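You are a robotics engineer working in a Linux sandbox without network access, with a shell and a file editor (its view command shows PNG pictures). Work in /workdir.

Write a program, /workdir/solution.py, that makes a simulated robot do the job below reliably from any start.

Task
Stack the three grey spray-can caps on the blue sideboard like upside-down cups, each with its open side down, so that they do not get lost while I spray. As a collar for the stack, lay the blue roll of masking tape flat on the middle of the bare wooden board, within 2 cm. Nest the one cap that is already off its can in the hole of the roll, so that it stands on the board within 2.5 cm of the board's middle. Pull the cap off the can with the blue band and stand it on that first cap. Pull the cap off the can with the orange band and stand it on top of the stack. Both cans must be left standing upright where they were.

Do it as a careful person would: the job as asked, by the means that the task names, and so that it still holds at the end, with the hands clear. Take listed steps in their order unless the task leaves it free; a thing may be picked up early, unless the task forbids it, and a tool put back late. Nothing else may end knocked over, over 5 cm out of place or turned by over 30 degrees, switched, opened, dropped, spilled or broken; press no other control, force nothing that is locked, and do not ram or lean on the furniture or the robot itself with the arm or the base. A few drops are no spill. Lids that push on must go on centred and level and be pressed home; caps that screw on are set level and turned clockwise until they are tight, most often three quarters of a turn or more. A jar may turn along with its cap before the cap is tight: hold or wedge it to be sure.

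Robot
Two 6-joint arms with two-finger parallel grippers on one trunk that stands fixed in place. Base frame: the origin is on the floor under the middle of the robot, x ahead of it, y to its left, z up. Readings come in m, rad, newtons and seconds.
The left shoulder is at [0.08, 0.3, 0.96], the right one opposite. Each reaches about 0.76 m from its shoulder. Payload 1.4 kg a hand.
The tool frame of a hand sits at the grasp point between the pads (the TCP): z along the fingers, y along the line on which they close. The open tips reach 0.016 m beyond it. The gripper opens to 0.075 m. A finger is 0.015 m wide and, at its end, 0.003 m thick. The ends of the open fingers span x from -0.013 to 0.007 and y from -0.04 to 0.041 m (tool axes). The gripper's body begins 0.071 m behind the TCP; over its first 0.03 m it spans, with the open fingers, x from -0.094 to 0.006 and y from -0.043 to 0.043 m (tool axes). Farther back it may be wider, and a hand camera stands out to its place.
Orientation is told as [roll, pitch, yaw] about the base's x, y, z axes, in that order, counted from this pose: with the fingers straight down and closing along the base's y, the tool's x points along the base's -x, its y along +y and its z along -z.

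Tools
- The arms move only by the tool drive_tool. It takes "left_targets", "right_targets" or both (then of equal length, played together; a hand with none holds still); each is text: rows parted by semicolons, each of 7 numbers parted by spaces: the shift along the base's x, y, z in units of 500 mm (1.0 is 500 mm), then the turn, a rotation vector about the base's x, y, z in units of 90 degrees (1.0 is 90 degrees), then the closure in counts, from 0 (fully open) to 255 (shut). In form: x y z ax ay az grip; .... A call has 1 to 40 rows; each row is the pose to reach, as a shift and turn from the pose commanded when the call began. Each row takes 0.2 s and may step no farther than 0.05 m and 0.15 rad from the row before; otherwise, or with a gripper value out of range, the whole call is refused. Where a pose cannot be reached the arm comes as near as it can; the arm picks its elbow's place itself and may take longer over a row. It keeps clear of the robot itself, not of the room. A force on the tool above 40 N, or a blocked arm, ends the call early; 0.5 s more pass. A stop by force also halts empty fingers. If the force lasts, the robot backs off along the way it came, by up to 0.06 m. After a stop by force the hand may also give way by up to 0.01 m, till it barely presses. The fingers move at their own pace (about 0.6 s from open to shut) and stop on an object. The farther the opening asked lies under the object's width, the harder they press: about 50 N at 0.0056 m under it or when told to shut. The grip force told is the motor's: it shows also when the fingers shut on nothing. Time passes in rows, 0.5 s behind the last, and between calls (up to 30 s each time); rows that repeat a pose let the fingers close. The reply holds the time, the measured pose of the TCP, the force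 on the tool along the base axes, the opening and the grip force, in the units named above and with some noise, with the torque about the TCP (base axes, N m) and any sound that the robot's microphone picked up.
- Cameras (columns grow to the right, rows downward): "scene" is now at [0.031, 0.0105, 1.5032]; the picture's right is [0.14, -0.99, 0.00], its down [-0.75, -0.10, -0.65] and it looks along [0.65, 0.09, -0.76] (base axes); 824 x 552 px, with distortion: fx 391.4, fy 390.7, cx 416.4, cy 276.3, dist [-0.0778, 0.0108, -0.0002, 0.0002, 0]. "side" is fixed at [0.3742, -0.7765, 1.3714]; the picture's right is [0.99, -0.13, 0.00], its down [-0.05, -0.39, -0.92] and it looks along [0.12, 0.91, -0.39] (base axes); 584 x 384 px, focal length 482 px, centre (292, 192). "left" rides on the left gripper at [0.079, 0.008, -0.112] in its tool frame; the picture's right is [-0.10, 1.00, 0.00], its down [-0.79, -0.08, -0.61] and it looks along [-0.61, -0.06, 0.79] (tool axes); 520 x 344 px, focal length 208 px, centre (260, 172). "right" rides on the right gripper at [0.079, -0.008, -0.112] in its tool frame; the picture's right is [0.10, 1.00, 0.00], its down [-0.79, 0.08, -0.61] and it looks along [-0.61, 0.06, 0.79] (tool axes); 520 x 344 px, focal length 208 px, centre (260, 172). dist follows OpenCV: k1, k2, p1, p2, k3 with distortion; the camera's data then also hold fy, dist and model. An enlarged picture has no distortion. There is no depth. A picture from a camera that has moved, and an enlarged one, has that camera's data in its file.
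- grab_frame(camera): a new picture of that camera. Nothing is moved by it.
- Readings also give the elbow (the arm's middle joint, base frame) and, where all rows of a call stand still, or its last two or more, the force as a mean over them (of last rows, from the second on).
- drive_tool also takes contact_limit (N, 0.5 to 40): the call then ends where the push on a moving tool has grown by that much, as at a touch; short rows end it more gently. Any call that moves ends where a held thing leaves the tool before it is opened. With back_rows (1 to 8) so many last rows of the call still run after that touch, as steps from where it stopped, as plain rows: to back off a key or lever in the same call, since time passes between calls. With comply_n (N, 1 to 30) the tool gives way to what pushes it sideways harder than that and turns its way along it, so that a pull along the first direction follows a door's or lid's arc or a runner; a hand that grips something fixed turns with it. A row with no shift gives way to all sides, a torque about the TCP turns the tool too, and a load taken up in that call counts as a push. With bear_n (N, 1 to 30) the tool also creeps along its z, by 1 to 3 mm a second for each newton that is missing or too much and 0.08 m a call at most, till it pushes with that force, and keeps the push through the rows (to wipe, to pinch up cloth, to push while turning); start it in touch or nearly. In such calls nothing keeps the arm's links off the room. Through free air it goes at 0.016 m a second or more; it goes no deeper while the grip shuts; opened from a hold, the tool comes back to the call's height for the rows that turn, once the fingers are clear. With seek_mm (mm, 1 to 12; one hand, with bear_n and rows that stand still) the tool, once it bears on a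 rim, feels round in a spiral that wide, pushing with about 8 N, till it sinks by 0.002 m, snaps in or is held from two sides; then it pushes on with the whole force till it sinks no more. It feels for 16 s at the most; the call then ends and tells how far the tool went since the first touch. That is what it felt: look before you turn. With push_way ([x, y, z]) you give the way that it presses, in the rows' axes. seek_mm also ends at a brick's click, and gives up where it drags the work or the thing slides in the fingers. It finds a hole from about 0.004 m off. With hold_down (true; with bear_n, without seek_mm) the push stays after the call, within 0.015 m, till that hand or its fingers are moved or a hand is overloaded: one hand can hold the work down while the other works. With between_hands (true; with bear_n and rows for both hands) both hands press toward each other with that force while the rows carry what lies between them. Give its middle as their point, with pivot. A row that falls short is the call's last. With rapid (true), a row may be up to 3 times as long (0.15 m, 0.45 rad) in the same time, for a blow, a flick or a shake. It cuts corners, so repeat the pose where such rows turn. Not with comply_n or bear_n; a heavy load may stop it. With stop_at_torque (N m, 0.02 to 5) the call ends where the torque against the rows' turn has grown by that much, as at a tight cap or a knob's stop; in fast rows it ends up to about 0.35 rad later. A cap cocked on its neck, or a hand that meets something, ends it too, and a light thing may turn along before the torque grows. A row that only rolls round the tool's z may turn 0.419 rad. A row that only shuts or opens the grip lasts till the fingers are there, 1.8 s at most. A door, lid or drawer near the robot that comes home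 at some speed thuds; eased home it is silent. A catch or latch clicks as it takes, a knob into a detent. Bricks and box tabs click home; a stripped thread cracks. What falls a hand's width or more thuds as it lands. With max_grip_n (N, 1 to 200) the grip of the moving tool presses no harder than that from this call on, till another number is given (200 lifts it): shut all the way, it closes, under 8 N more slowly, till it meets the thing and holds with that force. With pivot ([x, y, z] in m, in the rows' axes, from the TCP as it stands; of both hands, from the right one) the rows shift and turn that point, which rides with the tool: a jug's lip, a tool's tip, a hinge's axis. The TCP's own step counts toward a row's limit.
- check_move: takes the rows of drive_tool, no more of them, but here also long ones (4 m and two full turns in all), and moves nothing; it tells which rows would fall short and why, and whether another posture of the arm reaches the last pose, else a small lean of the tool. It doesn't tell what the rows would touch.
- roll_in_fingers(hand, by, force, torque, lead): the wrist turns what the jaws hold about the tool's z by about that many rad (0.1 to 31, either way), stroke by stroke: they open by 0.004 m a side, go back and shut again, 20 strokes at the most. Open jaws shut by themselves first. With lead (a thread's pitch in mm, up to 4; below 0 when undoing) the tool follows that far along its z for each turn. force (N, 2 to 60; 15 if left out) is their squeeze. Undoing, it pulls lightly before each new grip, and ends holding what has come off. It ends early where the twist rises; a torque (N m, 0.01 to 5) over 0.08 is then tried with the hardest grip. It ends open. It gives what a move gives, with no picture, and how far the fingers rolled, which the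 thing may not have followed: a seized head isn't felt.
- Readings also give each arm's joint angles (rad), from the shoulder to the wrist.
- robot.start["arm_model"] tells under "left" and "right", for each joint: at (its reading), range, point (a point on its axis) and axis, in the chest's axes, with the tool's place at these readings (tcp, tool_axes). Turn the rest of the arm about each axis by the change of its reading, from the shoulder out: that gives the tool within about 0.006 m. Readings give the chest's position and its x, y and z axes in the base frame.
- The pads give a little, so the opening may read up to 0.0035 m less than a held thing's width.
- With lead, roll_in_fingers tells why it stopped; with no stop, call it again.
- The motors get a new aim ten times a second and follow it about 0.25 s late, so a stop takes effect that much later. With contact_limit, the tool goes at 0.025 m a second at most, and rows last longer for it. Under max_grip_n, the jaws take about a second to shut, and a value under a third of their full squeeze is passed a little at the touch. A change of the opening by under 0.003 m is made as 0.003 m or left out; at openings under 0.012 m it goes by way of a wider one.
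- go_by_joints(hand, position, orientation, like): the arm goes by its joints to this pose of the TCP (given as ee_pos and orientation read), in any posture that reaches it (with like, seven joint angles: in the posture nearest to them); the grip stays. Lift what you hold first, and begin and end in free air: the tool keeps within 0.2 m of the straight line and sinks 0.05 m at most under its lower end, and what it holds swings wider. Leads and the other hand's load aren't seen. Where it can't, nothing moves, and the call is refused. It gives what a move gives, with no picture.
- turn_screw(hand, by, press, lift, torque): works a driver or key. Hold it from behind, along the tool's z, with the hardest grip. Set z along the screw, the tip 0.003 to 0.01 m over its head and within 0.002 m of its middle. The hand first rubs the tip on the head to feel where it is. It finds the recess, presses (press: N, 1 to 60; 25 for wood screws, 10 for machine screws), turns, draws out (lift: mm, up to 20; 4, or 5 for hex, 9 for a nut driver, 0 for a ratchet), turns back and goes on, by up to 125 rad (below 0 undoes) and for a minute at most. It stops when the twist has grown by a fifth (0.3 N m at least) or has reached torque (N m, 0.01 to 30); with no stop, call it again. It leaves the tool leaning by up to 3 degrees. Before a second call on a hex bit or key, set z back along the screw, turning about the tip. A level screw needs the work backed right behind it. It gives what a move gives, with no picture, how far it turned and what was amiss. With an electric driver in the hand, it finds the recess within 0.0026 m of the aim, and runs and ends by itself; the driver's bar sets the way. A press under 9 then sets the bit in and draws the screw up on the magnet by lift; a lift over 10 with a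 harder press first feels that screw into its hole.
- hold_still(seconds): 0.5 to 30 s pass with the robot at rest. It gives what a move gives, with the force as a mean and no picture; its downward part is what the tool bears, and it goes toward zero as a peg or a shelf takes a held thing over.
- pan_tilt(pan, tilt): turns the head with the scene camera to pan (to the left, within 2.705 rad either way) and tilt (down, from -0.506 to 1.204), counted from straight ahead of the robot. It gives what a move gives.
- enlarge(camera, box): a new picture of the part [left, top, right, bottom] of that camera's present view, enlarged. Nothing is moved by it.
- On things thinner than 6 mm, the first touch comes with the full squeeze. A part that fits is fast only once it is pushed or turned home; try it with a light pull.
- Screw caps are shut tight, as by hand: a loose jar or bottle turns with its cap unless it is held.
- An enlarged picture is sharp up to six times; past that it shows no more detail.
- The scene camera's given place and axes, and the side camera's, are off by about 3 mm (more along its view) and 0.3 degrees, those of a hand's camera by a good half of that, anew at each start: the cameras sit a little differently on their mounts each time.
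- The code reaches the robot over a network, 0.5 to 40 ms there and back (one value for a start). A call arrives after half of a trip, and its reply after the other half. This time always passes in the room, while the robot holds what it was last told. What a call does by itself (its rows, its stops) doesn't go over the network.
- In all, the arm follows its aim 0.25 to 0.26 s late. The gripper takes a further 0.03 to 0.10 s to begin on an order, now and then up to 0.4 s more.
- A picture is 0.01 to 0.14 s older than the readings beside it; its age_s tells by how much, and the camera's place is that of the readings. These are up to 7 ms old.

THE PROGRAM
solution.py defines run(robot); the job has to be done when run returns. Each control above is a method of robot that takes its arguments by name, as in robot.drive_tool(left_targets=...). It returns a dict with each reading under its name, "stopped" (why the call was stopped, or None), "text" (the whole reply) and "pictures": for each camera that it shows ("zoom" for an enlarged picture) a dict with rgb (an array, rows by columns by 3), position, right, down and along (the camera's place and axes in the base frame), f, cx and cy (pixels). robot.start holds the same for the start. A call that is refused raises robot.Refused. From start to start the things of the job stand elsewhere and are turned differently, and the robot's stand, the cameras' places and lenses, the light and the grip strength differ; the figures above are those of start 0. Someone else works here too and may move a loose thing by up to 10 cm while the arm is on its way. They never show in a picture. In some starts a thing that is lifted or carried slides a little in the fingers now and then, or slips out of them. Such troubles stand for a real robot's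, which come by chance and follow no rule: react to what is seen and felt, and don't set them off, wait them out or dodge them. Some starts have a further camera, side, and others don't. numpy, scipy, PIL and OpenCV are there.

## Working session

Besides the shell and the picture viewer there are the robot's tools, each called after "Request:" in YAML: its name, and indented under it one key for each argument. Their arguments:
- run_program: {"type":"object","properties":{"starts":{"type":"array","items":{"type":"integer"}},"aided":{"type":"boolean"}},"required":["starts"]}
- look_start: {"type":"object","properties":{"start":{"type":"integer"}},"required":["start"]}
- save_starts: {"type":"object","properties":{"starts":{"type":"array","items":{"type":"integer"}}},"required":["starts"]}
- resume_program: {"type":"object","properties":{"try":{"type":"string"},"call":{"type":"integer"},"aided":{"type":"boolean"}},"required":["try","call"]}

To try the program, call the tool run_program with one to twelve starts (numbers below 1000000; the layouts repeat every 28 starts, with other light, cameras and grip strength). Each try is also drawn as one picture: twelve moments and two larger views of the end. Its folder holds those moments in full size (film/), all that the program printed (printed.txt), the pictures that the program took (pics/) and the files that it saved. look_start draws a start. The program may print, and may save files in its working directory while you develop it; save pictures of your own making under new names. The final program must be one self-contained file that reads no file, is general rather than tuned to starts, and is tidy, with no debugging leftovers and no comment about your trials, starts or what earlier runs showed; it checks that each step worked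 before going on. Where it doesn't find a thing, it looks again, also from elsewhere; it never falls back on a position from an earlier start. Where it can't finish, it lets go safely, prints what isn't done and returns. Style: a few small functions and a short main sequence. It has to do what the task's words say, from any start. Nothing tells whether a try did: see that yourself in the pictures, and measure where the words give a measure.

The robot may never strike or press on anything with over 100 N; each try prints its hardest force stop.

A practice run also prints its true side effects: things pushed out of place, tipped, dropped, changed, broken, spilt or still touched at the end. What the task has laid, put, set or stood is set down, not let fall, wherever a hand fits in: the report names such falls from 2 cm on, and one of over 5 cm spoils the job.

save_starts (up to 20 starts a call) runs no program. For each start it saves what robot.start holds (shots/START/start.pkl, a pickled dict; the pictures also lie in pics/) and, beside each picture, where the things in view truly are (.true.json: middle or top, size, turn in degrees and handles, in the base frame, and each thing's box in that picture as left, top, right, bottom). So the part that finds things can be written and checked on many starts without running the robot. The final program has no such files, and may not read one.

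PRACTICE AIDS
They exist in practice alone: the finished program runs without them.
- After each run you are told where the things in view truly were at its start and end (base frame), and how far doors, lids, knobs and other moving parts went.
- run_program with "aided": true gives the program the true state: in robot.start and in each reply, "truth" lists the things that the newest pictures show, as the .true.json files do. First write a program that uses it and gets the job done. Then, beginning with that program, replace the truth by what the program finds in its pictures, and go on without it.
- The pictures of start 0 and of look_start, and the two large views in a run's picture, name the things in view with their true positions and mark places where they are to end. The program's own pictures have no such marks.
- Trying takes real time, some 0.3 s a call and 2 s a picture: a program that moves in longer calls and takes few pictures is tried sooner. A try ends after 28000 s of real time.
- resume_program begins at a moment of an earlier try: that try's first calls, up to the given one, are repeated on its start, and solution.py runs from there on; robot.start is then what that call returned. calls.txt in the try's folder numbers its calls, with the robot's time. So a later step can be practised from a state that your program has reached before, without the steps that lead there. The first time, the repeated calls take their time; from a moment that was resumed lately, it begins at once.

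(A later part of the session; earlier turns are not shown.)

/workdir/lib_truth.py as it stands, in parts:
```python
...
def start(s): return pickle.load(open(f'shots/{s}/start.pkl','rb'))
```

```bash
cd /workdir; cat > mont.py <<'E'
import sys,cv2,numpy as np
# usage: mont.py out cols width files...
out,cols,w=sys.argv[1],int(sys.argv[2]),int(sys.argv[3]);fs=sys.argv[4:]
h=int(w*2/3);ims=[]
for f in fs:
    im=cv2.imread(f);s=min(w/im.shape[1],h/im.shape[0]);im=cv2.resize(im,None,fx=s,fy=s,interpolation=cv2.INTER_AREA if s<1 else cv2.INTER_CUBIC)
    c=np.zeros((h,w,3),np.uint8);c[:min(h,im.shape[0]),:min(w,im.shape[1])]=im[:h,:w]
    p=f.split('/');cv2.putText(c,(p[-3][-9:]+' ' if len(p)>2 else '')+p[-1][:-4],(5,16),0,0.5,(0,255,255),1);ims.append(c)
while len(ims)%cols: ims.append(ims[0]*0)
cv2.imwrite(out,np.vstack([np.hstack(ims[i:i+cols]) for i in range(0,len(ims),cols)]))
E
ls runs/004_start0/pics/*.png; cd runs/004_start0/pics; python3 /workdir/mont.py /workdir/pics/a.png 3 640 $(ls *.png | grep -v ^000 | grep -v -e 008 -e 010)
```

```text
runs/004_start0/pics/000_left.png
runs/004_start0/pics/000_right.png
runs/004_start0/pics/000_scene.png
runs/004_start0/pics/000_side.png
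runs/004_start0/pics/004_scene.png
runs/004_start0/pics/005_zoom.png
runs/004_start0/pics/006_zoom.png
runs/004_start0/pics/007_zoom.png
runs/004_start0/pics/008_zoom.png
runs/004_start0/pics/009_zoom.png
runs/004_start0/pics/010_zoom.png
runs/004_start0/pics/011_zoom.png
runs/004_start0/pics/014_right.png
runs/004_start0/pics/015_zoom.png
runs/004_start0/pics/016_scene.png
```

View /workdir/pics/a.png

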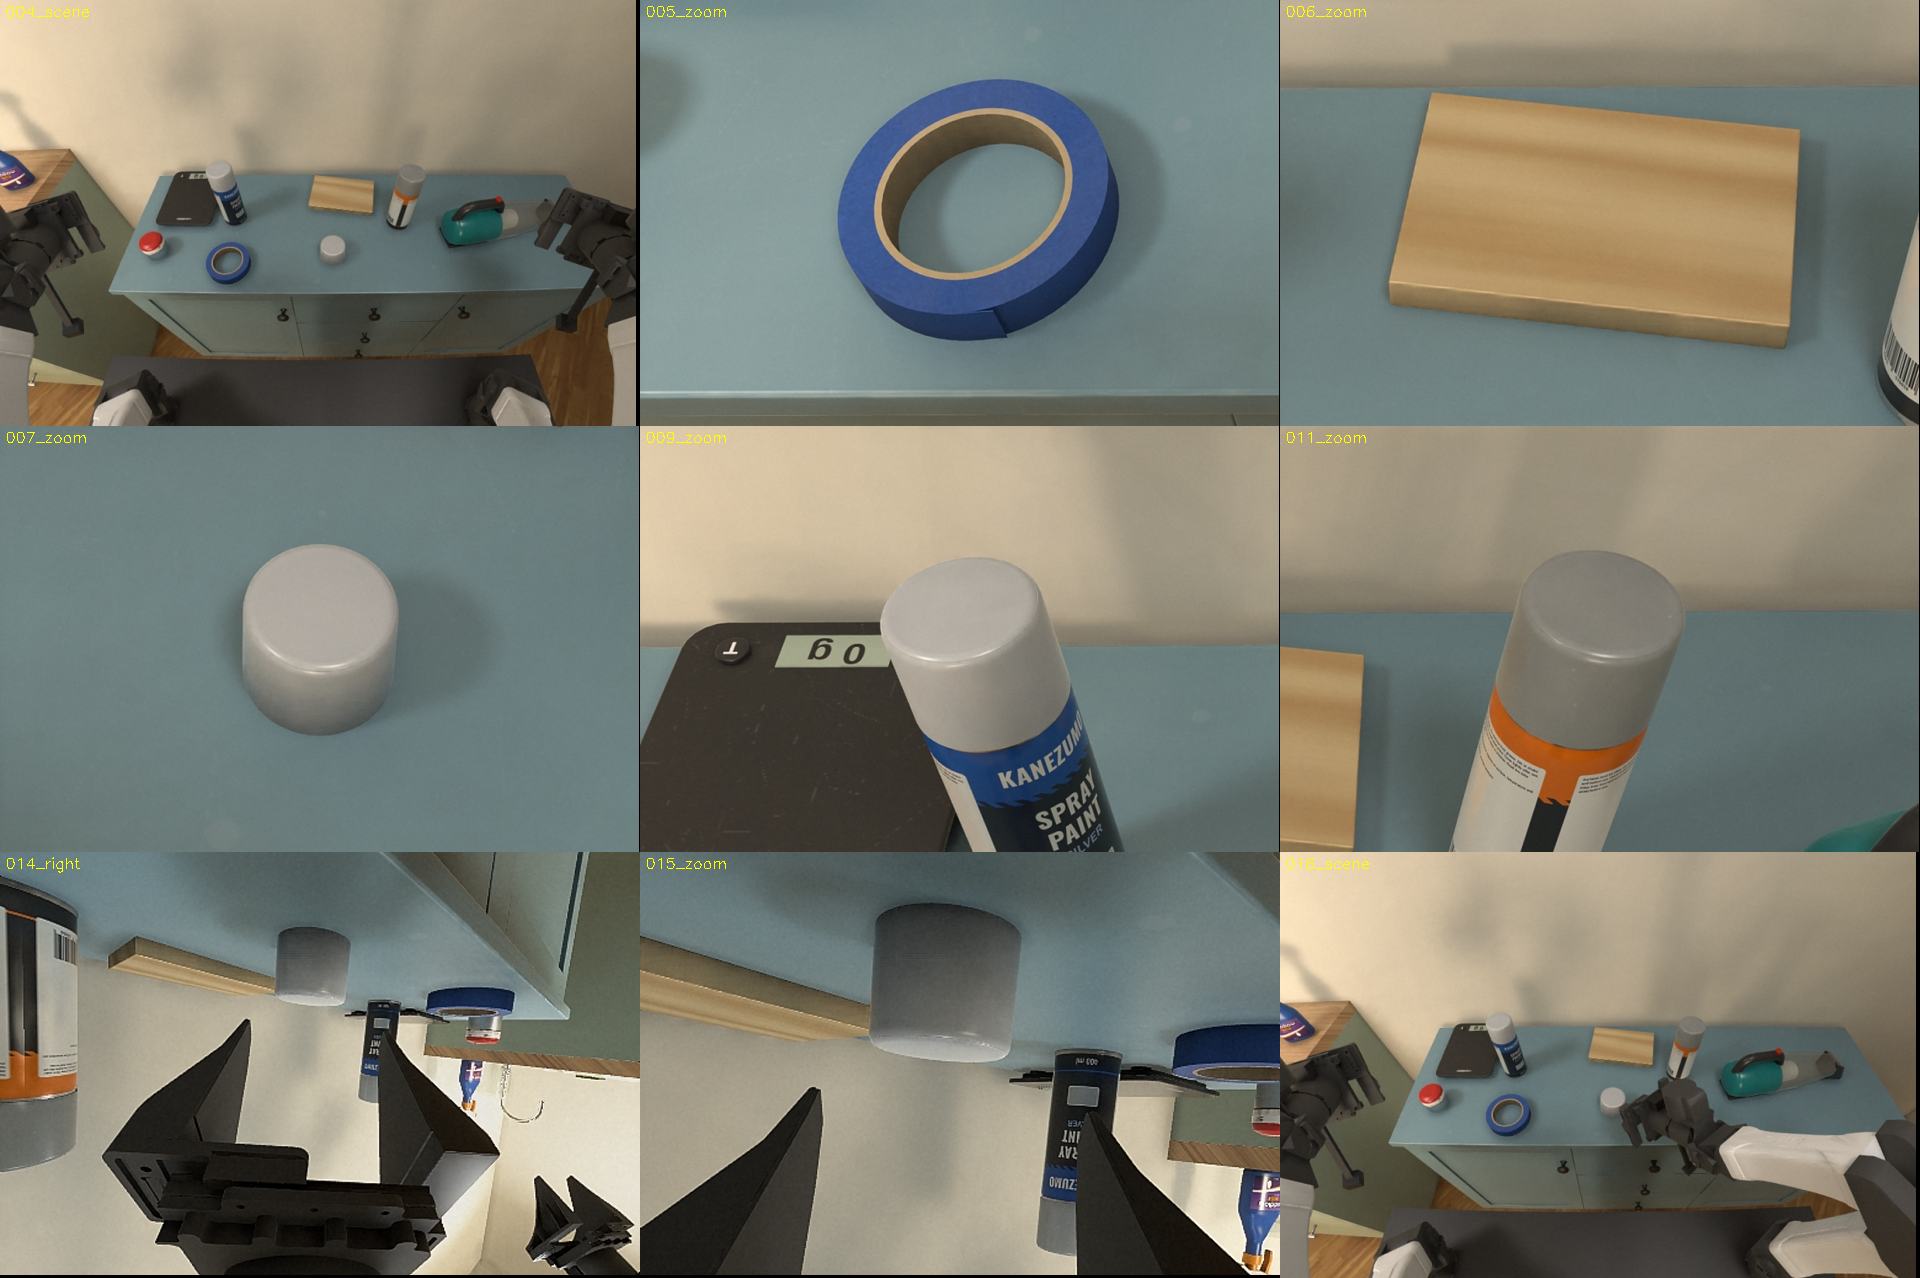

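```bash
cd /workdir; cat > dev.py <<'E'
import numpy as np, pickle
from scipy.spatial.transform import Rotation as Rot
np.set_printoptions(precision=3,suppress=True,linewidth=200)
R0=np.diag([-1.,1,-1])
BASE={'left':np.array([0.06,0.3]),'right':np.array([0.06,-0.3])}
def toolR(yaw,tilt,roll=0):
    return Rot.from_euler('z',yaw).as_matrix()@Rot.from_euler('y',-tilt).as_matrix()@R0@Rot.from_euler('z',roll).as_matrix()
def pose(r,h):
    return np.array(r[h+'_ee_pos']),Rot.from_euler('xyz',r[h+'_orientation']).as_matrix()@R0
def rad(h,xy,z,tilt,dyaw=0,roll=0):
    d=np.array(xy)-BASE[h]
    return np.r_[xy,z],toolR(np.arctan2(d[1],d[0])+np.radians(dyaw),np.radians(tilt),np.radians(roll))
class D:
    def __init__(s,robot):
        s.robot=robot;s.r=robot.start;s.log=[('start',robot.start,None)];s.cmd={h:pose(robot.start,h) for h in BASE};s.g={h:0 for h in BASE}
    def go(s,t,step=0.03,grip={},quiet=False,**kw):
        n=1;d={};s.g.update(grip)
        for h,(p,R) in t.items():
            d[h]=(p-s.cmd[h][0],Rot.from_matrix(R@s.cmd[h][1].T).as_rotvec())
            n=max(n,int(np.ceil(np.linalg.norm(d[h][0])/step)),int(np.ceil(np.linalg.norm(d[h][1])/0.12)))
        a={h+'_targets':';'.join(' '.join('%.5f'%v for v in np.r_[dp*k/n/0.5,dr*k/n/(np.pi/2)])+' %d'%s.g[h] for k in range(1,n+1)) for h,(dp,dr) in d.items()}
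        r=s.r=s.robot.drive_tool(**a,**kw);s.cmd.update(t);s.log.append(('go',r,dict(s.cmd)))
        if not quiet:
          for h in (t if quiet is False else BASE): s.say(h)
        return r
    def say(s,h):
        r=s.r;p,R=pose(r,h);print(h[0],'t',r['time'],'cmd',s.cmd[h][0],'err',np.round((p-s.cmd[h][0])*1e3,1),np.round(np.degrees(Rot.from_matrix(R@s.cmd[h][1].T).as_rotvec()),1),'F',r[h+'_ft_force'],'op',r[h+'_opening'],r[h+'_grasp_force'],r['stopped'] or '')
    def shift(s,h,d,**kw):
        return s.go({h:(s.cmd[h][0]+np.array(d),s.cmd[h][1])},**kw)
    def pic(s,cam,box=None):
        r=s.robot.grab_frame(camera=cam) if box is None else s.robot.enlarge(camera=cam,box=[int(v) for v in box])
        s.log.append(('pic',r,(cam,s.r)));return list(r['pictures'].values())[0]
    def zoom(s,cam,P,pt,w):
        d=np.array(pt)-P['position'];u=P['cx']+P['f']*(d@P['right'])/(d@P['along']);v=P['cy']+P['f']*(d@P['down'])/(d@P['along'])
        H,W=P['rgb'].shape[:2];u=np.clip(u,w/2,W-w/2);v=np.clip(v,w/3,H-w/3)
        return s.pic(cam,[u-w/2,v-w/3,u+w/2,v+w/3])
    def save(s): pickle.dump(s.log,open('log.pkl','wb'))
    def park(s):
        s.go({h:(np.r_[s.cmd[h][0][:2],1.06],toolR(0,0.5)) for h in BASE},quiet=True)
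        s.go({'left':rad('left',(0.3,0.42),1.08,60),'right':rad('right',(0.3,-0.42),1.08,60)},quiet=True)
        s.r=s.robot.pan_tilt(pan=0,tilt=0.9)
E
cat > solution.py <<'E'
import sys; sys.path.insert(0,'/workdir')
from dev import *
def run(robot):
    d=D(robot);d.park()
    Ps=robot.start['pictures']['side']
    P=d.pic('scene')
    d.go({'right':rad('right',(0.5,-0.1),1.12,85)})
    d.go({'right':rad('right',(0.62,-0.05),1.0,90,dyaw=-10)})
    d.pic('side');d.zoom('side',Ps,(0.5,-0.1,1.0),330);d.zoom('scene',P,(0.52,-0.08,1.03),300)
    d.go({'right':rad('right',(0.62,-0.05),1.05,90,dyaw=-10,roll=90)})
    d.zoom('side',Ps,(0.5,-0.1,1.0),330);d.zoom('scene',P,(0.52,-0.08,1.03),300)
    d.go({'right':rad('right',(0.62,-0.05),1.05,90,dyaw=-10,roll=0)})
    d.go({'right':rad('right',(0.66,-0.06),0.95,80,dyaw=-22)})
    d.pic('side')
    for i in range(12):
        d.shift('right',(0,0,-0.008))
        if d.r['stopped']:break
    d.pic('side');d.pic('right')
    d.shift('right',(0,0,0.1))
    d.save()
E
```

```text
(no output)
```

Request:
run_program:
  starts: [0]
  aided: true

```text
start 0: the program ran to its end; ended at 28 s after 30 calls; force stops 0; side effects: none; picture: runs/005_start0/film.png
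truly, at the start (base frame, m): masking tape middle [0.41, 0.242, 0.812], turned -73.0 degrees; bare sample board middle [0.649, -0.065, 0.809], turned -98.0 degrees; lid middle [0.44, -0.03, 0.826], turned 90.0 degrees; spray can middle [0.568, 0.252, 0.889], turned -36.0 degrees; lid middle [0.568, 0.252, 0.973], turned -36.0 degrees; spray can middle [0.551, -0.222, 0.889], turned 77.0 degrees; lid middle [0.551, -0.222, 0.973], turned 77.0 degrees; dial middle [0.45, 0.45, 0.848], turned to 0.0 degrees (shut 0.0, open 355.0); kitchen timer middle [0.45, 0.45, 0.817], turned 90.0 degrees; kitchen scale middle [0.64, 0.4, 0.809], turned 90.0 degrees; hand vacuum middle [0.52, -0.521, 0.876], turned 100.0 degrees; top sideboard drawer middle [0.474, -0.15, 0.63], slid to 0.0 (shut 0.0, open 0.308)
truly, at the end (base frame, m): masking tape middle [0.41, 0.242, 0.812], turned -73.0 degrees; bare sample board middle [0.649, -0.065, 0.809], turned -98.0 degrees; lid middle [0.44, -0.03, 0.826], turned 90.0 degrees; spray can middle [0.568, 0.252, 0.889], turned -36.0 degrees; lid middle [0.568, 0.252, 0.973], turned -36.0 degrees; spray can middle [0.551, -0.222, 0.889], turned 77.0 degrees; lid middle [0.551, -0.222, 0.973], turned 77.0 degrees; dial middle [0.45, 0.45, 0.848], turned to 0.0 degrees (shut 0.0, open 355.0); kitchen timer middle [0.45, 0.45, 0.817], turned 90.0 degrees; top sideboard drawer middle [0.474, -0.15, 0.63], slid to 0.0 (shut 0.0, open 0.308); hand vacuum power button middle [0.506, -0.442, 0.952], slid to -0.0 (shut 0.0, open 0.002)
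truly, parts that move: dial turns from 0 (shut) to 355 (open) degrees: 0 at the start, 0 to 0 on the way, 0 at the end; top sideboard drawer slides from 0 (shut) to 308 (open) mm: 0 at the start, 0 to 0 on the way, 0 at the end; hand vacuum power button slides from 0 (shut) to 2 (open) mm: -0 at the start, -0 to -0 on the way, -0 at the end
r t 7.7 cmd [ 0.5  -0.1   1.12] err [-1.8 -3.7 -3.6] [ 0.3  0.8 -0.7] F [-4.2, -3.0, -1.3] op 0.0749 0.0 
r t 9.5 cmd [ 0.62 -0.05  1.  ] err [-1.1 -1.2  0.2] [-0.   0.6  0. ] F [-6.4, -3.7, 1.9] op 0.0749 0.1 
r t 12.8 cmd [ 0.62 -0.05  1.05] err [ 0.5  2.7 -5.5] [-0.6  0.6  0.1] F [3.4, 2.3, -0.2] op 0.0749 0.0 
r t 16.2 cmd [ 0.62 -0.05  1.05] err [ 0.2 -1.1 -7.6] [0.1 0.7 0.4] F [-1.0, -0.9, -2.0] op 0.0749 0.0 
r t 17.5 cmd [ 0.66 -0.06  0.95] err [ 0.  -1.6  3.8] [ 0.  -0.4  0.3] F [-5.9, -4.0, 1.2] op 0.0749 0.1 
r t 18.3 cmd [ 0.66  -0.06   0.942] err [ 0.4 -1.3  3.2] [-0.2  0.1  0.4] F [-2.2, -1.6, 0.4] op 0.0749 0.1 
r t 19.0 cmd [ 0.66  -0.06   0.934] err [ 2.  -0.3  8.8] [ 0.2 -0.6  0.4] F [-0.8, -1.1, 2.2] op 0.0749 0.0 
r t 19.7 cmd [ 0.66  -0.06   0.926] err [ 1.8 -0.3  7.4] [ 0.1 -0.5  0.2] F [-1.3, 0.0, 1.8] op 0.0749 0.1 
r t 20.4 cmd [ 0.66  -0.06   0.918] err [ 1.6 -0.5  8. ] [ 0.1 -0.5  0.4] F [0.8, -1.0, 2.6] op 0.0749 0.1 
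r t 21.1 cmd [ 0.66 -0.06  0.91] err [ 1.4 -0.1  9.1] [ 0.1 -0.5  0.3] F [-1.3, -0.8, 3.0] op 0.0749 0.0 
r t 21.9 cmd [ 0.66  -0.06   0.902] err [ 1.6 -0.4  8.7] [ 0.1 -0.5  0.2] F [0.6, 0.0, 1.7] op 0.0749 0.0 
r t 22.6 cmd [ 0.66  -0.06   0.894] err [ 1.5 -0.1  8.9] [ 0.1 -0.4  0.4] F [-2.9, -1.0, 1.8] op 0.0749 0.0 
r t 23.3 cmd [ 0.66  -0.06   0.886] err [1.9 0.2 8. ] [ 0.1 -0.4  0.4] F [0.9, 0.1, 2.5] op 0.0749 0.0 
r t 24.0 cmd [ 0.66  -0.06   0.878] err [2.1 0.1 7.3] [-0.  -0.3  0.3] F [-0.7, -0.9, 2.0] op 0.0749 0.1 
r t 24.7 cmd [ 0.66 -0.06  0.87] err [2.2 0.3 7.4] [ 0.  -0.3  0.3] F [-0.9, -1.2, 2.0] op 0.0749 0.0 
r t 25.4 cmd [ 0.66  -0.06   0.862] err [ 3.3  0.4 15.3] [ 0.4 -1.1  0.3] F [-5.8, -3.5, 5.5] op 0.0749 0.0 
r t 26.2 cmd [ 0.66  -0.06   0.854] err [ 4.1  2.1 24.7] [ 0.8 -1.9  0.3] F [-5.0, -2.5, 7.0] op 0.0749 0.1 
r t 27.5 cmd [ 0.66  -0.06   0.954] err [ -0.9  -1.7 -11.2] [-0.6  0.7  0.4] F [3.8, 1.3, -2.7] op 0.0749 0.2
```

```bash
cd /workdir/runs/005_start0/pics; python3 /workdir/mont.py /workdir/pics/a.png 3 660 $(ls *.png | grep -v ^000 | grep -v 004_)
```

```text
(no output)
```

View /workdir/pics/a.png

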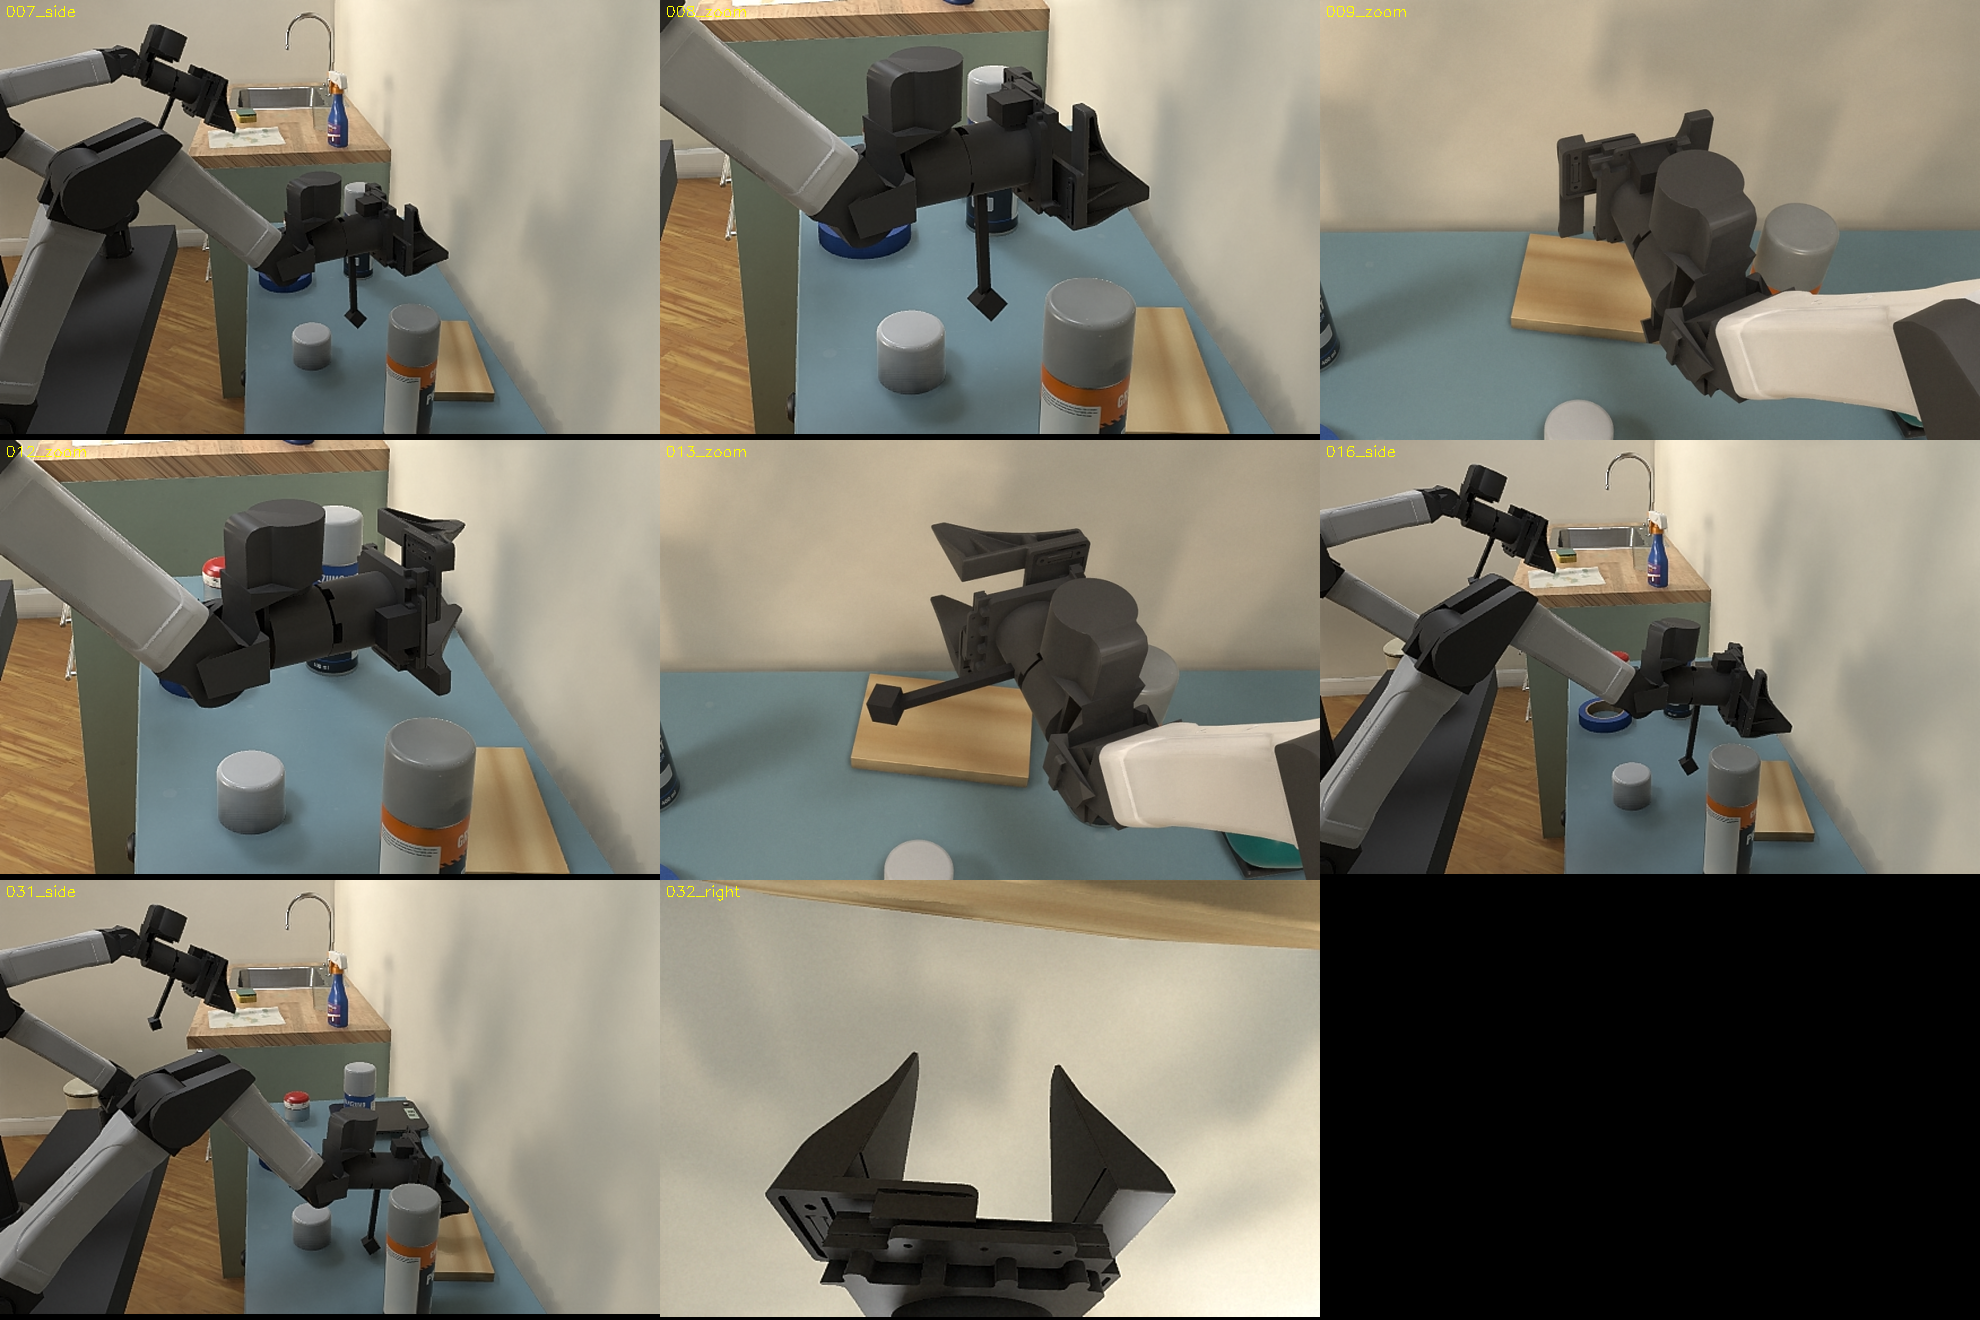

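```bash
cd /workdir; cat > vis0.py <<'E'
import numpy as np, cv2, pickle
from scipy.spatial.transform import Rotation as Rot
from scipy.optimize import least_squares
from scipy.ndimage import map_coordinates
np.set_printoptions(precision=4,suppress=True,linewidth=200)
def project(P,X):
    d=(np.asarray(X)-P['position'])@np.array([P['right'],P['down'],P['along']]).T
    q=d[...,:2]/np.maximum(d[...,2:],1e-3)
    if 'dist' in P:
        r2=(q**2).sum(-1,keepdims=True);k=P['dist'];q=q*(1+k[0]*r2+k[1]*r2**2)
    return q*[P['f'],P.get('fy',P['f'])]+[P['cx'],P['cy']]
def circle(r,z,n=90):
    a=np.linspace(0,2*np.pi,n,endpoint=False);return np.c_[r*np.cos(a),r*np.sin(a),np.full(n,z)]
def lathe(prof): return np.vstack([circle(r,z) for r,z in prof])
def along(uv,X,step):
    uv=np.vstack([uv,uv[:1]]);X=np.vstack([X,X[:1]])
    L=np.r_[0,np.cumsum(np.linalg.norm(np.diff(uv,axis=0),axis=1))];s=np.arange(step/2,L[-1],step)
    i=np.searchsorted(L,s)-1;w=((s-L[i])/(L[i+1]-L[i]))[:,None]
    t=uv[i+1]-uv[i];t/=np.linalg.norm(t,axis=1)[:,None]
    return X[i]*(1-w)+X[i+1]*w,np.c_[t[:,1],-t[:,0]]
def outline(P,X,step=4):
    uv=project(P,X);h=cv2.convexHull(uv.astype(np.float32),returnPoints=False)[:,0]
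    return along(uv[h],X[h],step)
def edges(img,uv,n,R):
    s=np.arange(-R-1,R+1.01,0.5);pts=uv[:,None]+s[None,:,None]*n[:,None]
    v=cv2.remap(img,(pts[...,0]-.5).astype(np.float32),(pts[...,1]-.5).astype(np.float32),cv2.INTER_LINEAR,borderMode=cv2.BORDER_REPLICATE)
    g=np.linalg.norm(v[:,4:]-v[:,:-4],axis=2);s=s[2:-2]
    k=np.clip((g*np.exp(-.5*(s/R)**2)).argmax(1),1,len(s)-2);i=np.arange(len(uv))
    a,b,c=g[i,k-1],g[i,k],g[i,k+1];d=np.clip(0.5*(a-c)/np.minimum(a-2*b+c,-1e-6),-1,1)
    return s[k]+0.5*d,b
def prep(P): return cv2.GaussianBlur(cv2.cvtColor(P['rgb'].astype(np.float32)/255,cv2.COLOR_RGB2Lab)*np.float32([1,2,2]),(0,0),1.0)
def draw(P,Xs,out=None,im=None,col=(0,255,0),sc=1):
    im=cv2.resize(P['rgb'][:,:,::-1].copy(),None,fx=sc,fy=sc,interpolation=cv2.INTER_CUBIC) if im is None else im
    for u in project(P,Xs):
        if abs(u).max()<5000: cv2.circle(im,(int((u[0]*sc-.5)*16),int((u[1]*sc-.5)*16)),12,col,-1,cv2.LINE_AA,4)
    if out: cv2.imwrite(out,im)
    return im
def things(r):
    t=r['truth'];return t['things'] if isinstance(t,dict) else t
E
cat > t1.py <<'E'
from vis0 import *
log=pickle.load(open('runs/004_start0/log.pkl','rb'))
Z=[r['pictures']['zoom'] for t,r in log if t=='zoom']
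# cap shape from the zoom of the loose cap and the hand camera
def capprof(rb,rt,f,h):
    return [(rb,0)]+[(rt-f+f*np.cos(a),h-f+f*np.sin(a)) for a in np.radians([0,30,60,90])]
def fitshape(P,c0,free,x0,model,Rs=(14,8,4,2,2)):
    img=prep(P);x=np.array(x0,float)
    for R in Rs:
        X,n=outline(P,model(x));uv=project(P,X);d,g=edges(img,uv,n,R);tg=uv+d[:,None]*n
        def res(y):
            xx=x.copy();xx[free]=y;u=project(P,model(xx));h=cv2.convexHull(u.astype(np.float32)*64)
            return np.array([cv2.pointPolygonTest(h,tuple(map(float,t*64)),True)/64 for t in tg])
        r=least_squares(res,x[free],loss='cauchy',f_scale=R/4,x_scale=1e-3,diff_step=None,jac=lambda y:np.array([(res(y+e)-res(y-e))/4e-4 for e in np.eye(len(y))*2e-4]).T);x[free]=r.x
    return x,np.median(abs(r.fun)),outline(P,model(x))[0]
m=lambda x:lathe(capprof(*x[3:7]))+x[:3]
x,e,X=fitshape(Z[2],None,[0,1,3,4,5,6],[0.44,-0.03,0.8,0.033,0.0325,0.004,0.051],m);print(x,e);draw(Z[2],X,'pics/b1.png')
P=Z[-1];draw(P,np.vstack([outline(P,m(np.r_[0.44,-0.03,0.8,x[3:]]))[0],outline(P,lathe([(0.033,0),(0.033,0.199)])+[0.568,0.252,0.8])[0]]),'pics/b2.png')
m=lambda x:lathe([(x[3],0),(x[3],x[4])])+x[:3]
x,e,X=fitshape(Z[0],None,[0,1,3,4],[0.41,0.242,0.8,0.056,0.025],m);print(x,e)
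draw(Z[0],np.vstack([X,circle(0.038,x[4])+x[:3],circle(0.041,x[4])+x[:3]]),'pics/b3.png')
P=[r for t,r in log if t=='right'][0]['pictures']['right']
draw(P,np.vstack([outline(P,lathe([(0.033,0),(0.033,h)])+c)[0] for c,h in (([0.568,0.252,0.8],.199),([0.551,-0.222,0.8],.199),([0.44,-0.03,0.8],.051))]),'pics/b4.png',sc=2)
E
python3 t1.py; python3 mont.py pics/a.png 2 824 pics/b[1-4].png
```

```text
[ 0.4415 -0.0302  0.8     0.0324  0.0319  0.0046  0.0507] 0.14042810271698025
[0.4109 0.2397 0.8    0.0555 0.0246] 0.08846193904525833
```

View /workdir/pics/a.png

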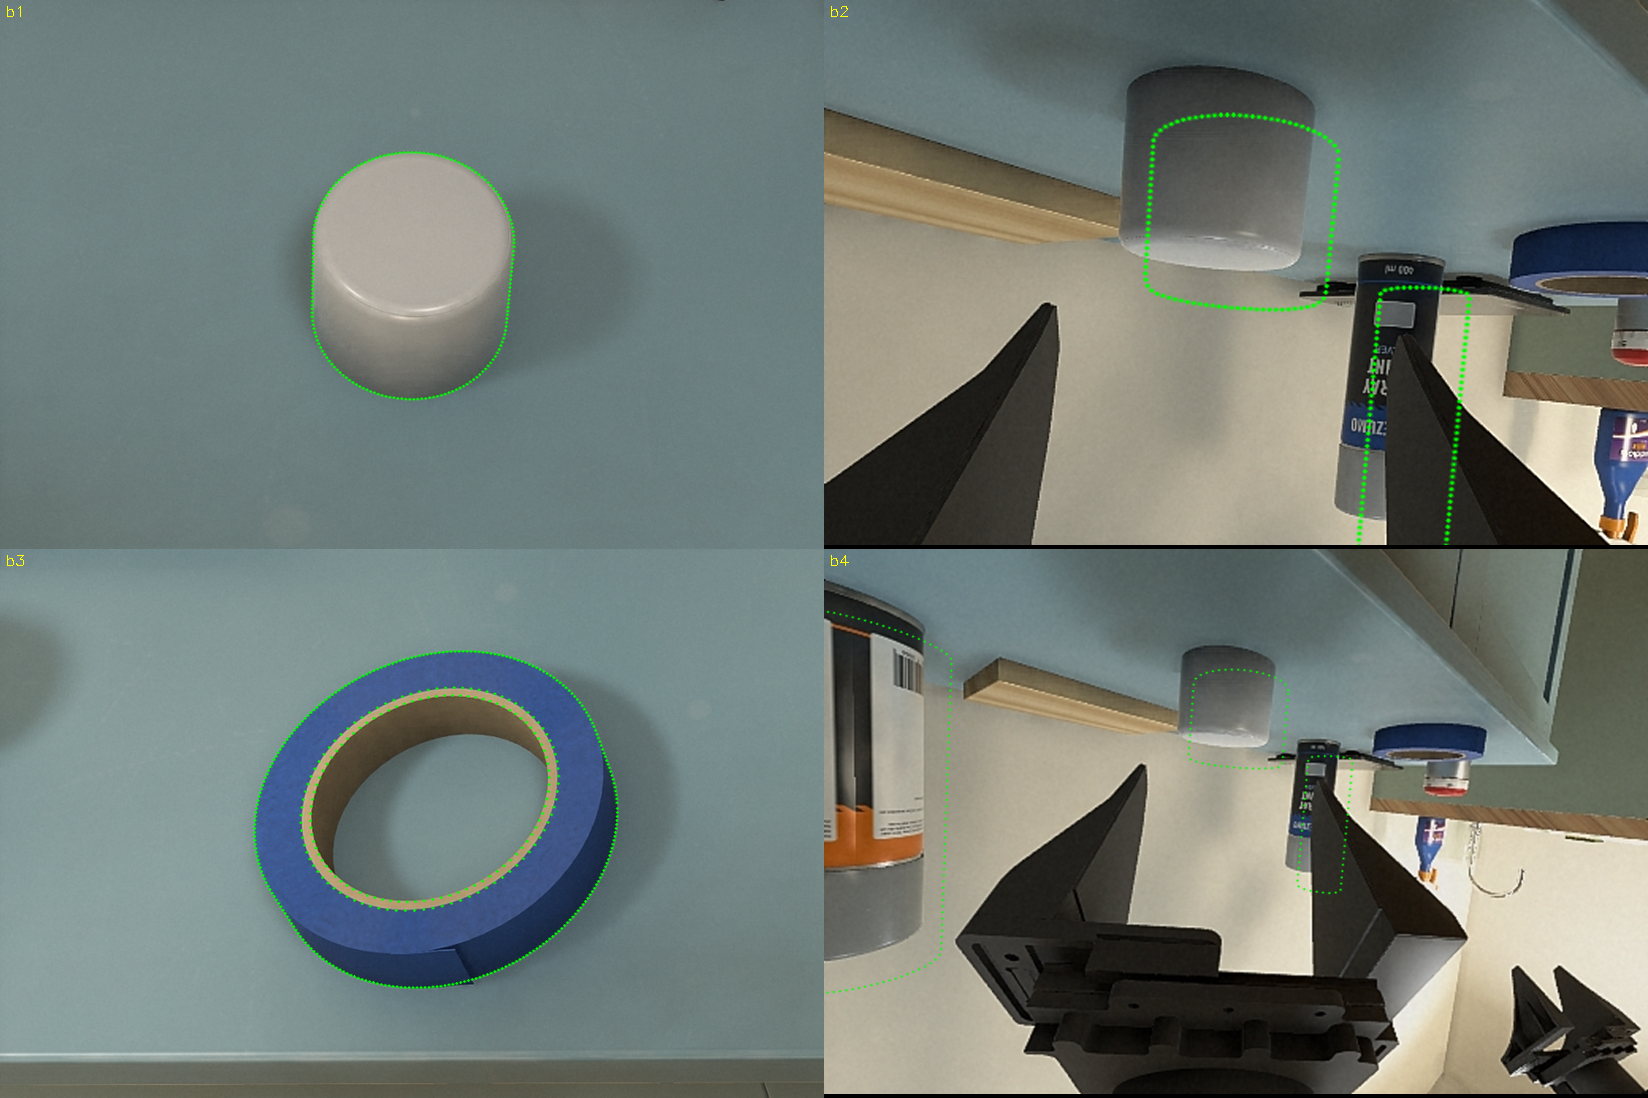

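```bash
cd /workdir; cat > solution.py <<'E'
import sys; sys.path.insert(0,'/workdir')
from dev import *
def run(robot):
    d=D(robot);d.park()
    P=d.pic('scene');T=d.log[-1][1]['truth'];T=T['things'] if isinstance(T,dict) else T
    for h,sg in(('right',-1),('left',1)):
        for xy,z,t,dy in [((0.33,0.15),1.1,30,0),((0.35,0.06),1.08,45,-30),((0.35,0.06),1.08,45,-60),((0.45,0.0),1.08,45,-30),((0.5,0.0),1.06,50,-30),((0.33,0.03),1.08,30,-30),((0.33,0.03),0.92,45,-30),((0.3,0.03),0.9,60,-40),((0.3,0.03),1.1,45,-40)]:
            d.go({h:(np.r_[xy[0],sg*xy[1],z],toolR(np.radians(sg*dy),np.radians(t)))},quiet=True);d.pic(h)
        d.go({h:rad(h,(0.3,0.42*sg),1.08,60)},quiet=True)
    for g in(0,100,200):
        d.go({'right':d.cmd['right']},grip={'right':g});d.go({'right':d.cmd['right']});d.pic('right');d.pic('right',[60,90,460,344])
    d.save()
E
```

```text
(no output)
```

Request:
run_program:
  starts: [0,25,23]
  aided: true

```text
start 0: the program ran to its end; ended at 46 s after 54 calls; force stops 0; side effects: none; picture: runs/006_start0/film.png
truly, at the start (base frame, m): masking tape middle [0.41, 0.242, 0.812], turned -73.0 degrees; bare sample board middle [0.649, -0.065, 0.809], turned -98.0 degrees; lid middle [0.44, -0.03, 0.826], turned 90.0 degrees; spray can middle [0.568, 0.252, 0.889], turned -36.0 degrees; lid middle [0.568, 0.252, 0.973], turned -36.0 degrees; spray can middle [0.551, -0.222, 0.889], turned 77.0 degrees; lid middle [0.551, -0.222, 0.973], turned 77.0 degrees; dial middle [0.45, 0.45, 0.848], turned to 0.0 degrees (shut 0.0, open 355.0); kitchen timer middle [0.45, 0.45, 0.817], turned 90.0 degrees; kitchen scale middle [0.64, 0.4, 0.809], turned 90.0 degrees; hand vacuum middle [0.52, -0.521, 0.876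], turned 100.0 degrees; top sideboard drawer middle [0.474, -0.15, 0.63], slid to 0.0 (shut 0.0, open 0.308)
truly, at the end (base frame, m): masking tape middle [0.41, 0.242, 0.812], turned -73.0 degrees; bare sample board middle [0.649, -0.065, 0.809], turned -98.0 degrees; lid middle [0.44, -0.03, 0.826], turned 90.0 degrees; spray can middle [0.568, 0.252, 0.889], turned -36.0 degrees; lid middle [0.568, 0.252, 0.973], turned -36.0 degrees; spray can middle [0.551, -0.222, 0.889], turned 77.0 degrees; lid middle [0.551, -0.222, 0.973], turned 77.0 degrees; hand vacuum power button middle [0.506, -0.442, 0.952], slid to -0.0 (shut 0.0, open 0.002); dial middle [0.45, 0.45, 0.848], turned to 0.0 degrees (shut 0.0, open 355.0); kitchen timer middle [0.45, 0.45, 0.817], turned 90.0 degrees; hand vacuum middle [0.52, -0.521, 0.876], turned 100.0 degrees
truly, parts that move: dial turns from 0 (shut) to 355 (open) degrees: 0 at the start, 0 to 0 on the way, 0 at the end; top sideboard drawer slides from 0 (shut) to 308 (open) mm: 0 at the start, 0 to 0 on the way, 0 at the end; hand vacuum power button slides from 0 (shut) to 2 (open) mm: -0 at the start, -0 to -0 on the way, -0 at the end
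r t 41.4 cmd [ 0.3  -0.42  1.08] err [-0.3  1.4  1.2] [ 0.3 -0.1 -0.4] F [-0.4, 0.6, 1.0] op 0.0749 0.0 
r t 42.2 cmd [ 0.3  -0.42  1.08] err [-0.3  1.4  1.1] [ 0.4  0.  -0.4] F [0.4, 1.5, 1.4] op 0.0749 0.0 
r t 43.1 cmd [ 0.3  -0.42  1.08] err [0.  1.3 1.2] [ 0.2  0.1 -0.3] F [-0.5, 1.0, 0.5] op 0.046 0.0 
r t 43.8 cmd [ 0.3  -0.42  1.08] err [0.  1.3 1.2] [ 0.2  0.1 -0.3] F [-0.8, 0.7, 0.5] op 0.046 0.1 
r t 44.8 cmd [ 0.3  -0.42  1.08] err [0.3 1.8 1.3] [0.3 0.  0. ] F [0.1, 1.8, -0.2] op 0.016 0.2 
r t 45.5 cmd [ 0.3  -0.42  1.08] err [0.3 1.8 1.3] [0.3 0.  0. ] F [0.5, 1.5, -0.4] op 0.016 0.1

start 25: the program ran to its end; ended at 46 s after 54 calls; force stops 0; side effects: none; picture: runs/006_start25/film.png
truly, at the start (base frame, m): masking tape middle [0.462, 0.074, 0.812], turned -97.0 degrees; bare sample board middle [0.664, -0.006, 0.809], turned -75.0 degrees; lid middle [0.46, -0.053, 0.826], turned 90.0 degrees; spray can middle [0.539, 0.198, 0.889], turned -22.0 degrees; lid middle [0.539, 0.198, 0.973], turned -22.0 degrees; spray can middle [0.531, -0.204, 0.889], turned 54.0 degrees; lid middle [0.531, -0.204, 0.973], turned 54.0 degrees; dial middle [0.47, 0.427, 0.848], turned to 0.0 degrees (shut 0.0, open 355.0); kitchen timer middle [0.47, 0.427, 0.817], turned 90.0 degrees; kitchen scale middle [0.66, 0.377, 0.809], turned 90.0 degrees; top sideboard drawer middle [0.524, -0.25, 0.63], slid to 0.0 (shut 0.0, open 0.308); hand vacuum middle [0.57, -0.621, 0.876], turned 100.0 degrees; kitchen scale tare button middle [0.746, 0.432, 0.819], slid to -0.0 (shut 0.0, open 0.002)
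truly, at the end (base frame, m): masking tape middle [0.462, 0.074, 0.812], turned -97.0 degrees; bare sample board middle [0.664, -0.006, 0.809], turned -75.0 degrees; lid middle [0.46, -0.053, 0.826], turned 90.0 degrees; spray can middle [0.539, 0.198, 0.889], turned -22.0 degrees; lid middle [0.539, 0.198, 0.973], turned -22.0 degrees; spray can middle [0.531, -0.204, 0.889], turned 54.0 degrees; lid middle [0.531, -0.204, 0.973], turned 54.0 degrees; dial middle [0.47, 0.427, 0.848], turned to 0.0 degrees (shut 0.0, open 355.0); kitchen timer middle [0.47, 0.427, 0.817], turned 90.0 degrees; hand vacuum power button middle [0.556, -0.542, 0.952], slid to -0.0 (shut 0.0, open 0.002); hand vacuum middle [0.57, -0.621, 0.876], turned 100.0 degrees; kitchen scale middle [0.66, 0.377, 0.809], turned 90.0 degrees
truly, parts that move: dial turns from 0 (shut) to 355 (open) degrees: 0 at the start, 0 to 0 on the way, 0 at the end; top sideboard drawer slides from 0 (shut) to 308 (open) mm: 0 at the start, 0 to 0 on the way, 0 at the end; kitchen scale tare button slides from 0 (shut) to 2 (open) mm: -0 at the start, -0 to -0 on the way, -0 at the end; hand vacuum power button slides from 0 (shut) to 2 (open) mm: -0 at the start, -0 to -0 on the way, -0 at the end
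r t 42.0 cmd [ 0.3  -0.42  1.08] err [0.3 0.5 1.6] [-0.1 -0.1 -0.2] F [0.6, 0.9, 0.0] op 0.075 0.0 
r t 42.7 cmd [ 0.3  -0.42  1.08] err [0.3 0.5 1.6] [-0.1 -0.1 -0.2] F [1.2, 2.6, 1.3] op 0.075 0.0 
r t 43.6 cmd [ 0.3  -0.42  1.08] err [0.5 0.7 1.5] [-0.1 -0.1 -0.3] F [-0.3, -0.3, 0.7] op 0.0459 0.2 
r t 44.4 cmd [ 0.3  -0.42  1.08] err [0.5 0.7 1.5] [-0.1 -0.1 -0.3] F [0.0, -0.6, 0.6] op 0.0459 0.1 
r t 45.3 cmd [ 0.3  -0.42  1.08] err [0.6 1.  1.4] [-0.1 -0.1 -0.2] F [-0.3, -0.6, 1.5] op 0.016 0.1 
r t 46.0 cmd [ 0.3  -0.42  1.08] err [0.6 1.  1.4] [-0.1 -0.1 -0.2] F [-0.4, 0.0, 1.5] op 0.016 0.2

start 23: the program ran to its end; ended at 46 s after 54 calls; force stops 0; side effects: none; picture: runs/006_start23/film.png
truly, at the start (base frame, m): masking tape middle [0.421, 0.1, 0.812], turned 90.0 degrees; bare sample board middle [0.663, 0.027, 0.809], turned -9.0 degrees; lid middle [0.411, -0.03, 0.826], turned 90.0 degrees; spray can middle [0.541, 0.211, 0.889], turned 23.0 degrees; lid middle [0.541, 0.211, 0.973], turned 23.0 degrees; spray can middle [0.529, -0.199, 0.889], turned 41.0 degrees; lid middle [0.529, -0.199, 0.973], turned 41.0 degrees; dial middle [0.421, 0.45, 0.848], turned to 0.0 degrees (shut 0.0, open 355.0); kitchen timer middle [0.421, 0.45, 0.817], turned 90.0 degrees; hand vacuum power button middle [0.556, -0.442, 0.952], slid to -0.0 (shut 0.0, open 0.002); kitchen scale middle [0.611, 0.4, 0.809], turned 90.0 degrees; hand vacuum middle [0.57, -0.521, 0.876], turned 100.0 degrees; top sideboard drawer middle [0.524, -0.15, 0.63], slid to 0.0 (shut 0.0, open 0.308); kitchen scale tare button middle [0.697, 0.455, 0.819], slid to -0.0 (shut 0.0, open 0.002)
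truly, at the end (base frame, m): masking tape middle [0.421, 0.1, 0.812], turned 90.0 degrees; bare sample board middle [0.663, 0.027, 0.809], turned -9.0 degrees; lid middle [0.411, -0.03, 0.826], turned 90.0 degrees; spray can middle [0.541, 0.211, 0.889], turned 23.0 degrees; lid middle [0.541, 0.211, 0.973], turned 23.0 degrees; spray can middle [0.529, -0.199, 0.889], turned 41.0 degrees; lid middle [0.529, -0.199, 0.973], turned 41.0 degrees; dial middle [0.421, 0.45, 0.848], turned to 0.0 degrees (shut 0.0, open 355.0); kitchen timer middle [0.421, 0.45, 0.817], turned 90.0 degrees; hand vacuum power button middle [0.556, -0.442, 0.952], slid to -0.0 (shut 0.0, open 0.002); hand vacuum middle [0.57, -0.521, 0.876], turned 100.0 degrees; kitchen scale middle [0.611, 0.4, 0.809], turned 90.0 degrees
truly, parts that move: dial turns from 0 (shut) to 355 (open) degrees: 0 at the start, 0 to 0 on the way, 0 at the end; hand vacuum power button slides from 0 (shut) to 2 (open) mm: -0 at the start, -0 to -0 on the way, -0 at the end; top sideboard drawer slides from 0 (shut) to 308 (open) mm: 0 at the start, 0 to 0 on the way, 0 at the end; kitchen scale tare button slides from 0 (shut) to 2 (open) mm: -0 at the start, -0 to -0 on the way, -0 at the end
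r t 41.6 cmd [ 0.3  -0.42  1.08] err [-3.   0.7  2.4] [-0.1  0.3 -0.3] F [0.2, 0.4, 1.2] op 0.075 0.1 
r t 42.3 cmd [ 0.3  -0.42  1.08] err [-3.   0.7  2.4] [-0.1  0.3 -0.3] F [0.5, 1.0, 0.0] op 0.075 0.1 
r t 43.3 cmd [ 0.3  -0.42  1.08] err [-3.1  0.4  2.2] [ 0.   0.3 -0. ] F [0.1, 2.1, 0.4] op 0.046 0.1 
r t 44.0 cmd [ 0.3  -0.42  1.08] err [-3.1  0.4  2.2] [ 0.   0.3 -0. ] F [-0.8, 2.2, 0.3] op 0.046 0.0 
r t 45.0 cmd [ 0.3  -0.42  1.08] err [-2.6  0.3  1.5] [ 0.   0.3 -0.2] F [0.1, 0.1, 1.0] op 0.016 0.2 
r t 45.7 cmd [ 0.3  -0.42  1.08] err [-2.6  0.3  1.4] [ 0.   0.3 -0.2] F [-0.8, -0.3, 1.3] op 0.016 0.0
```

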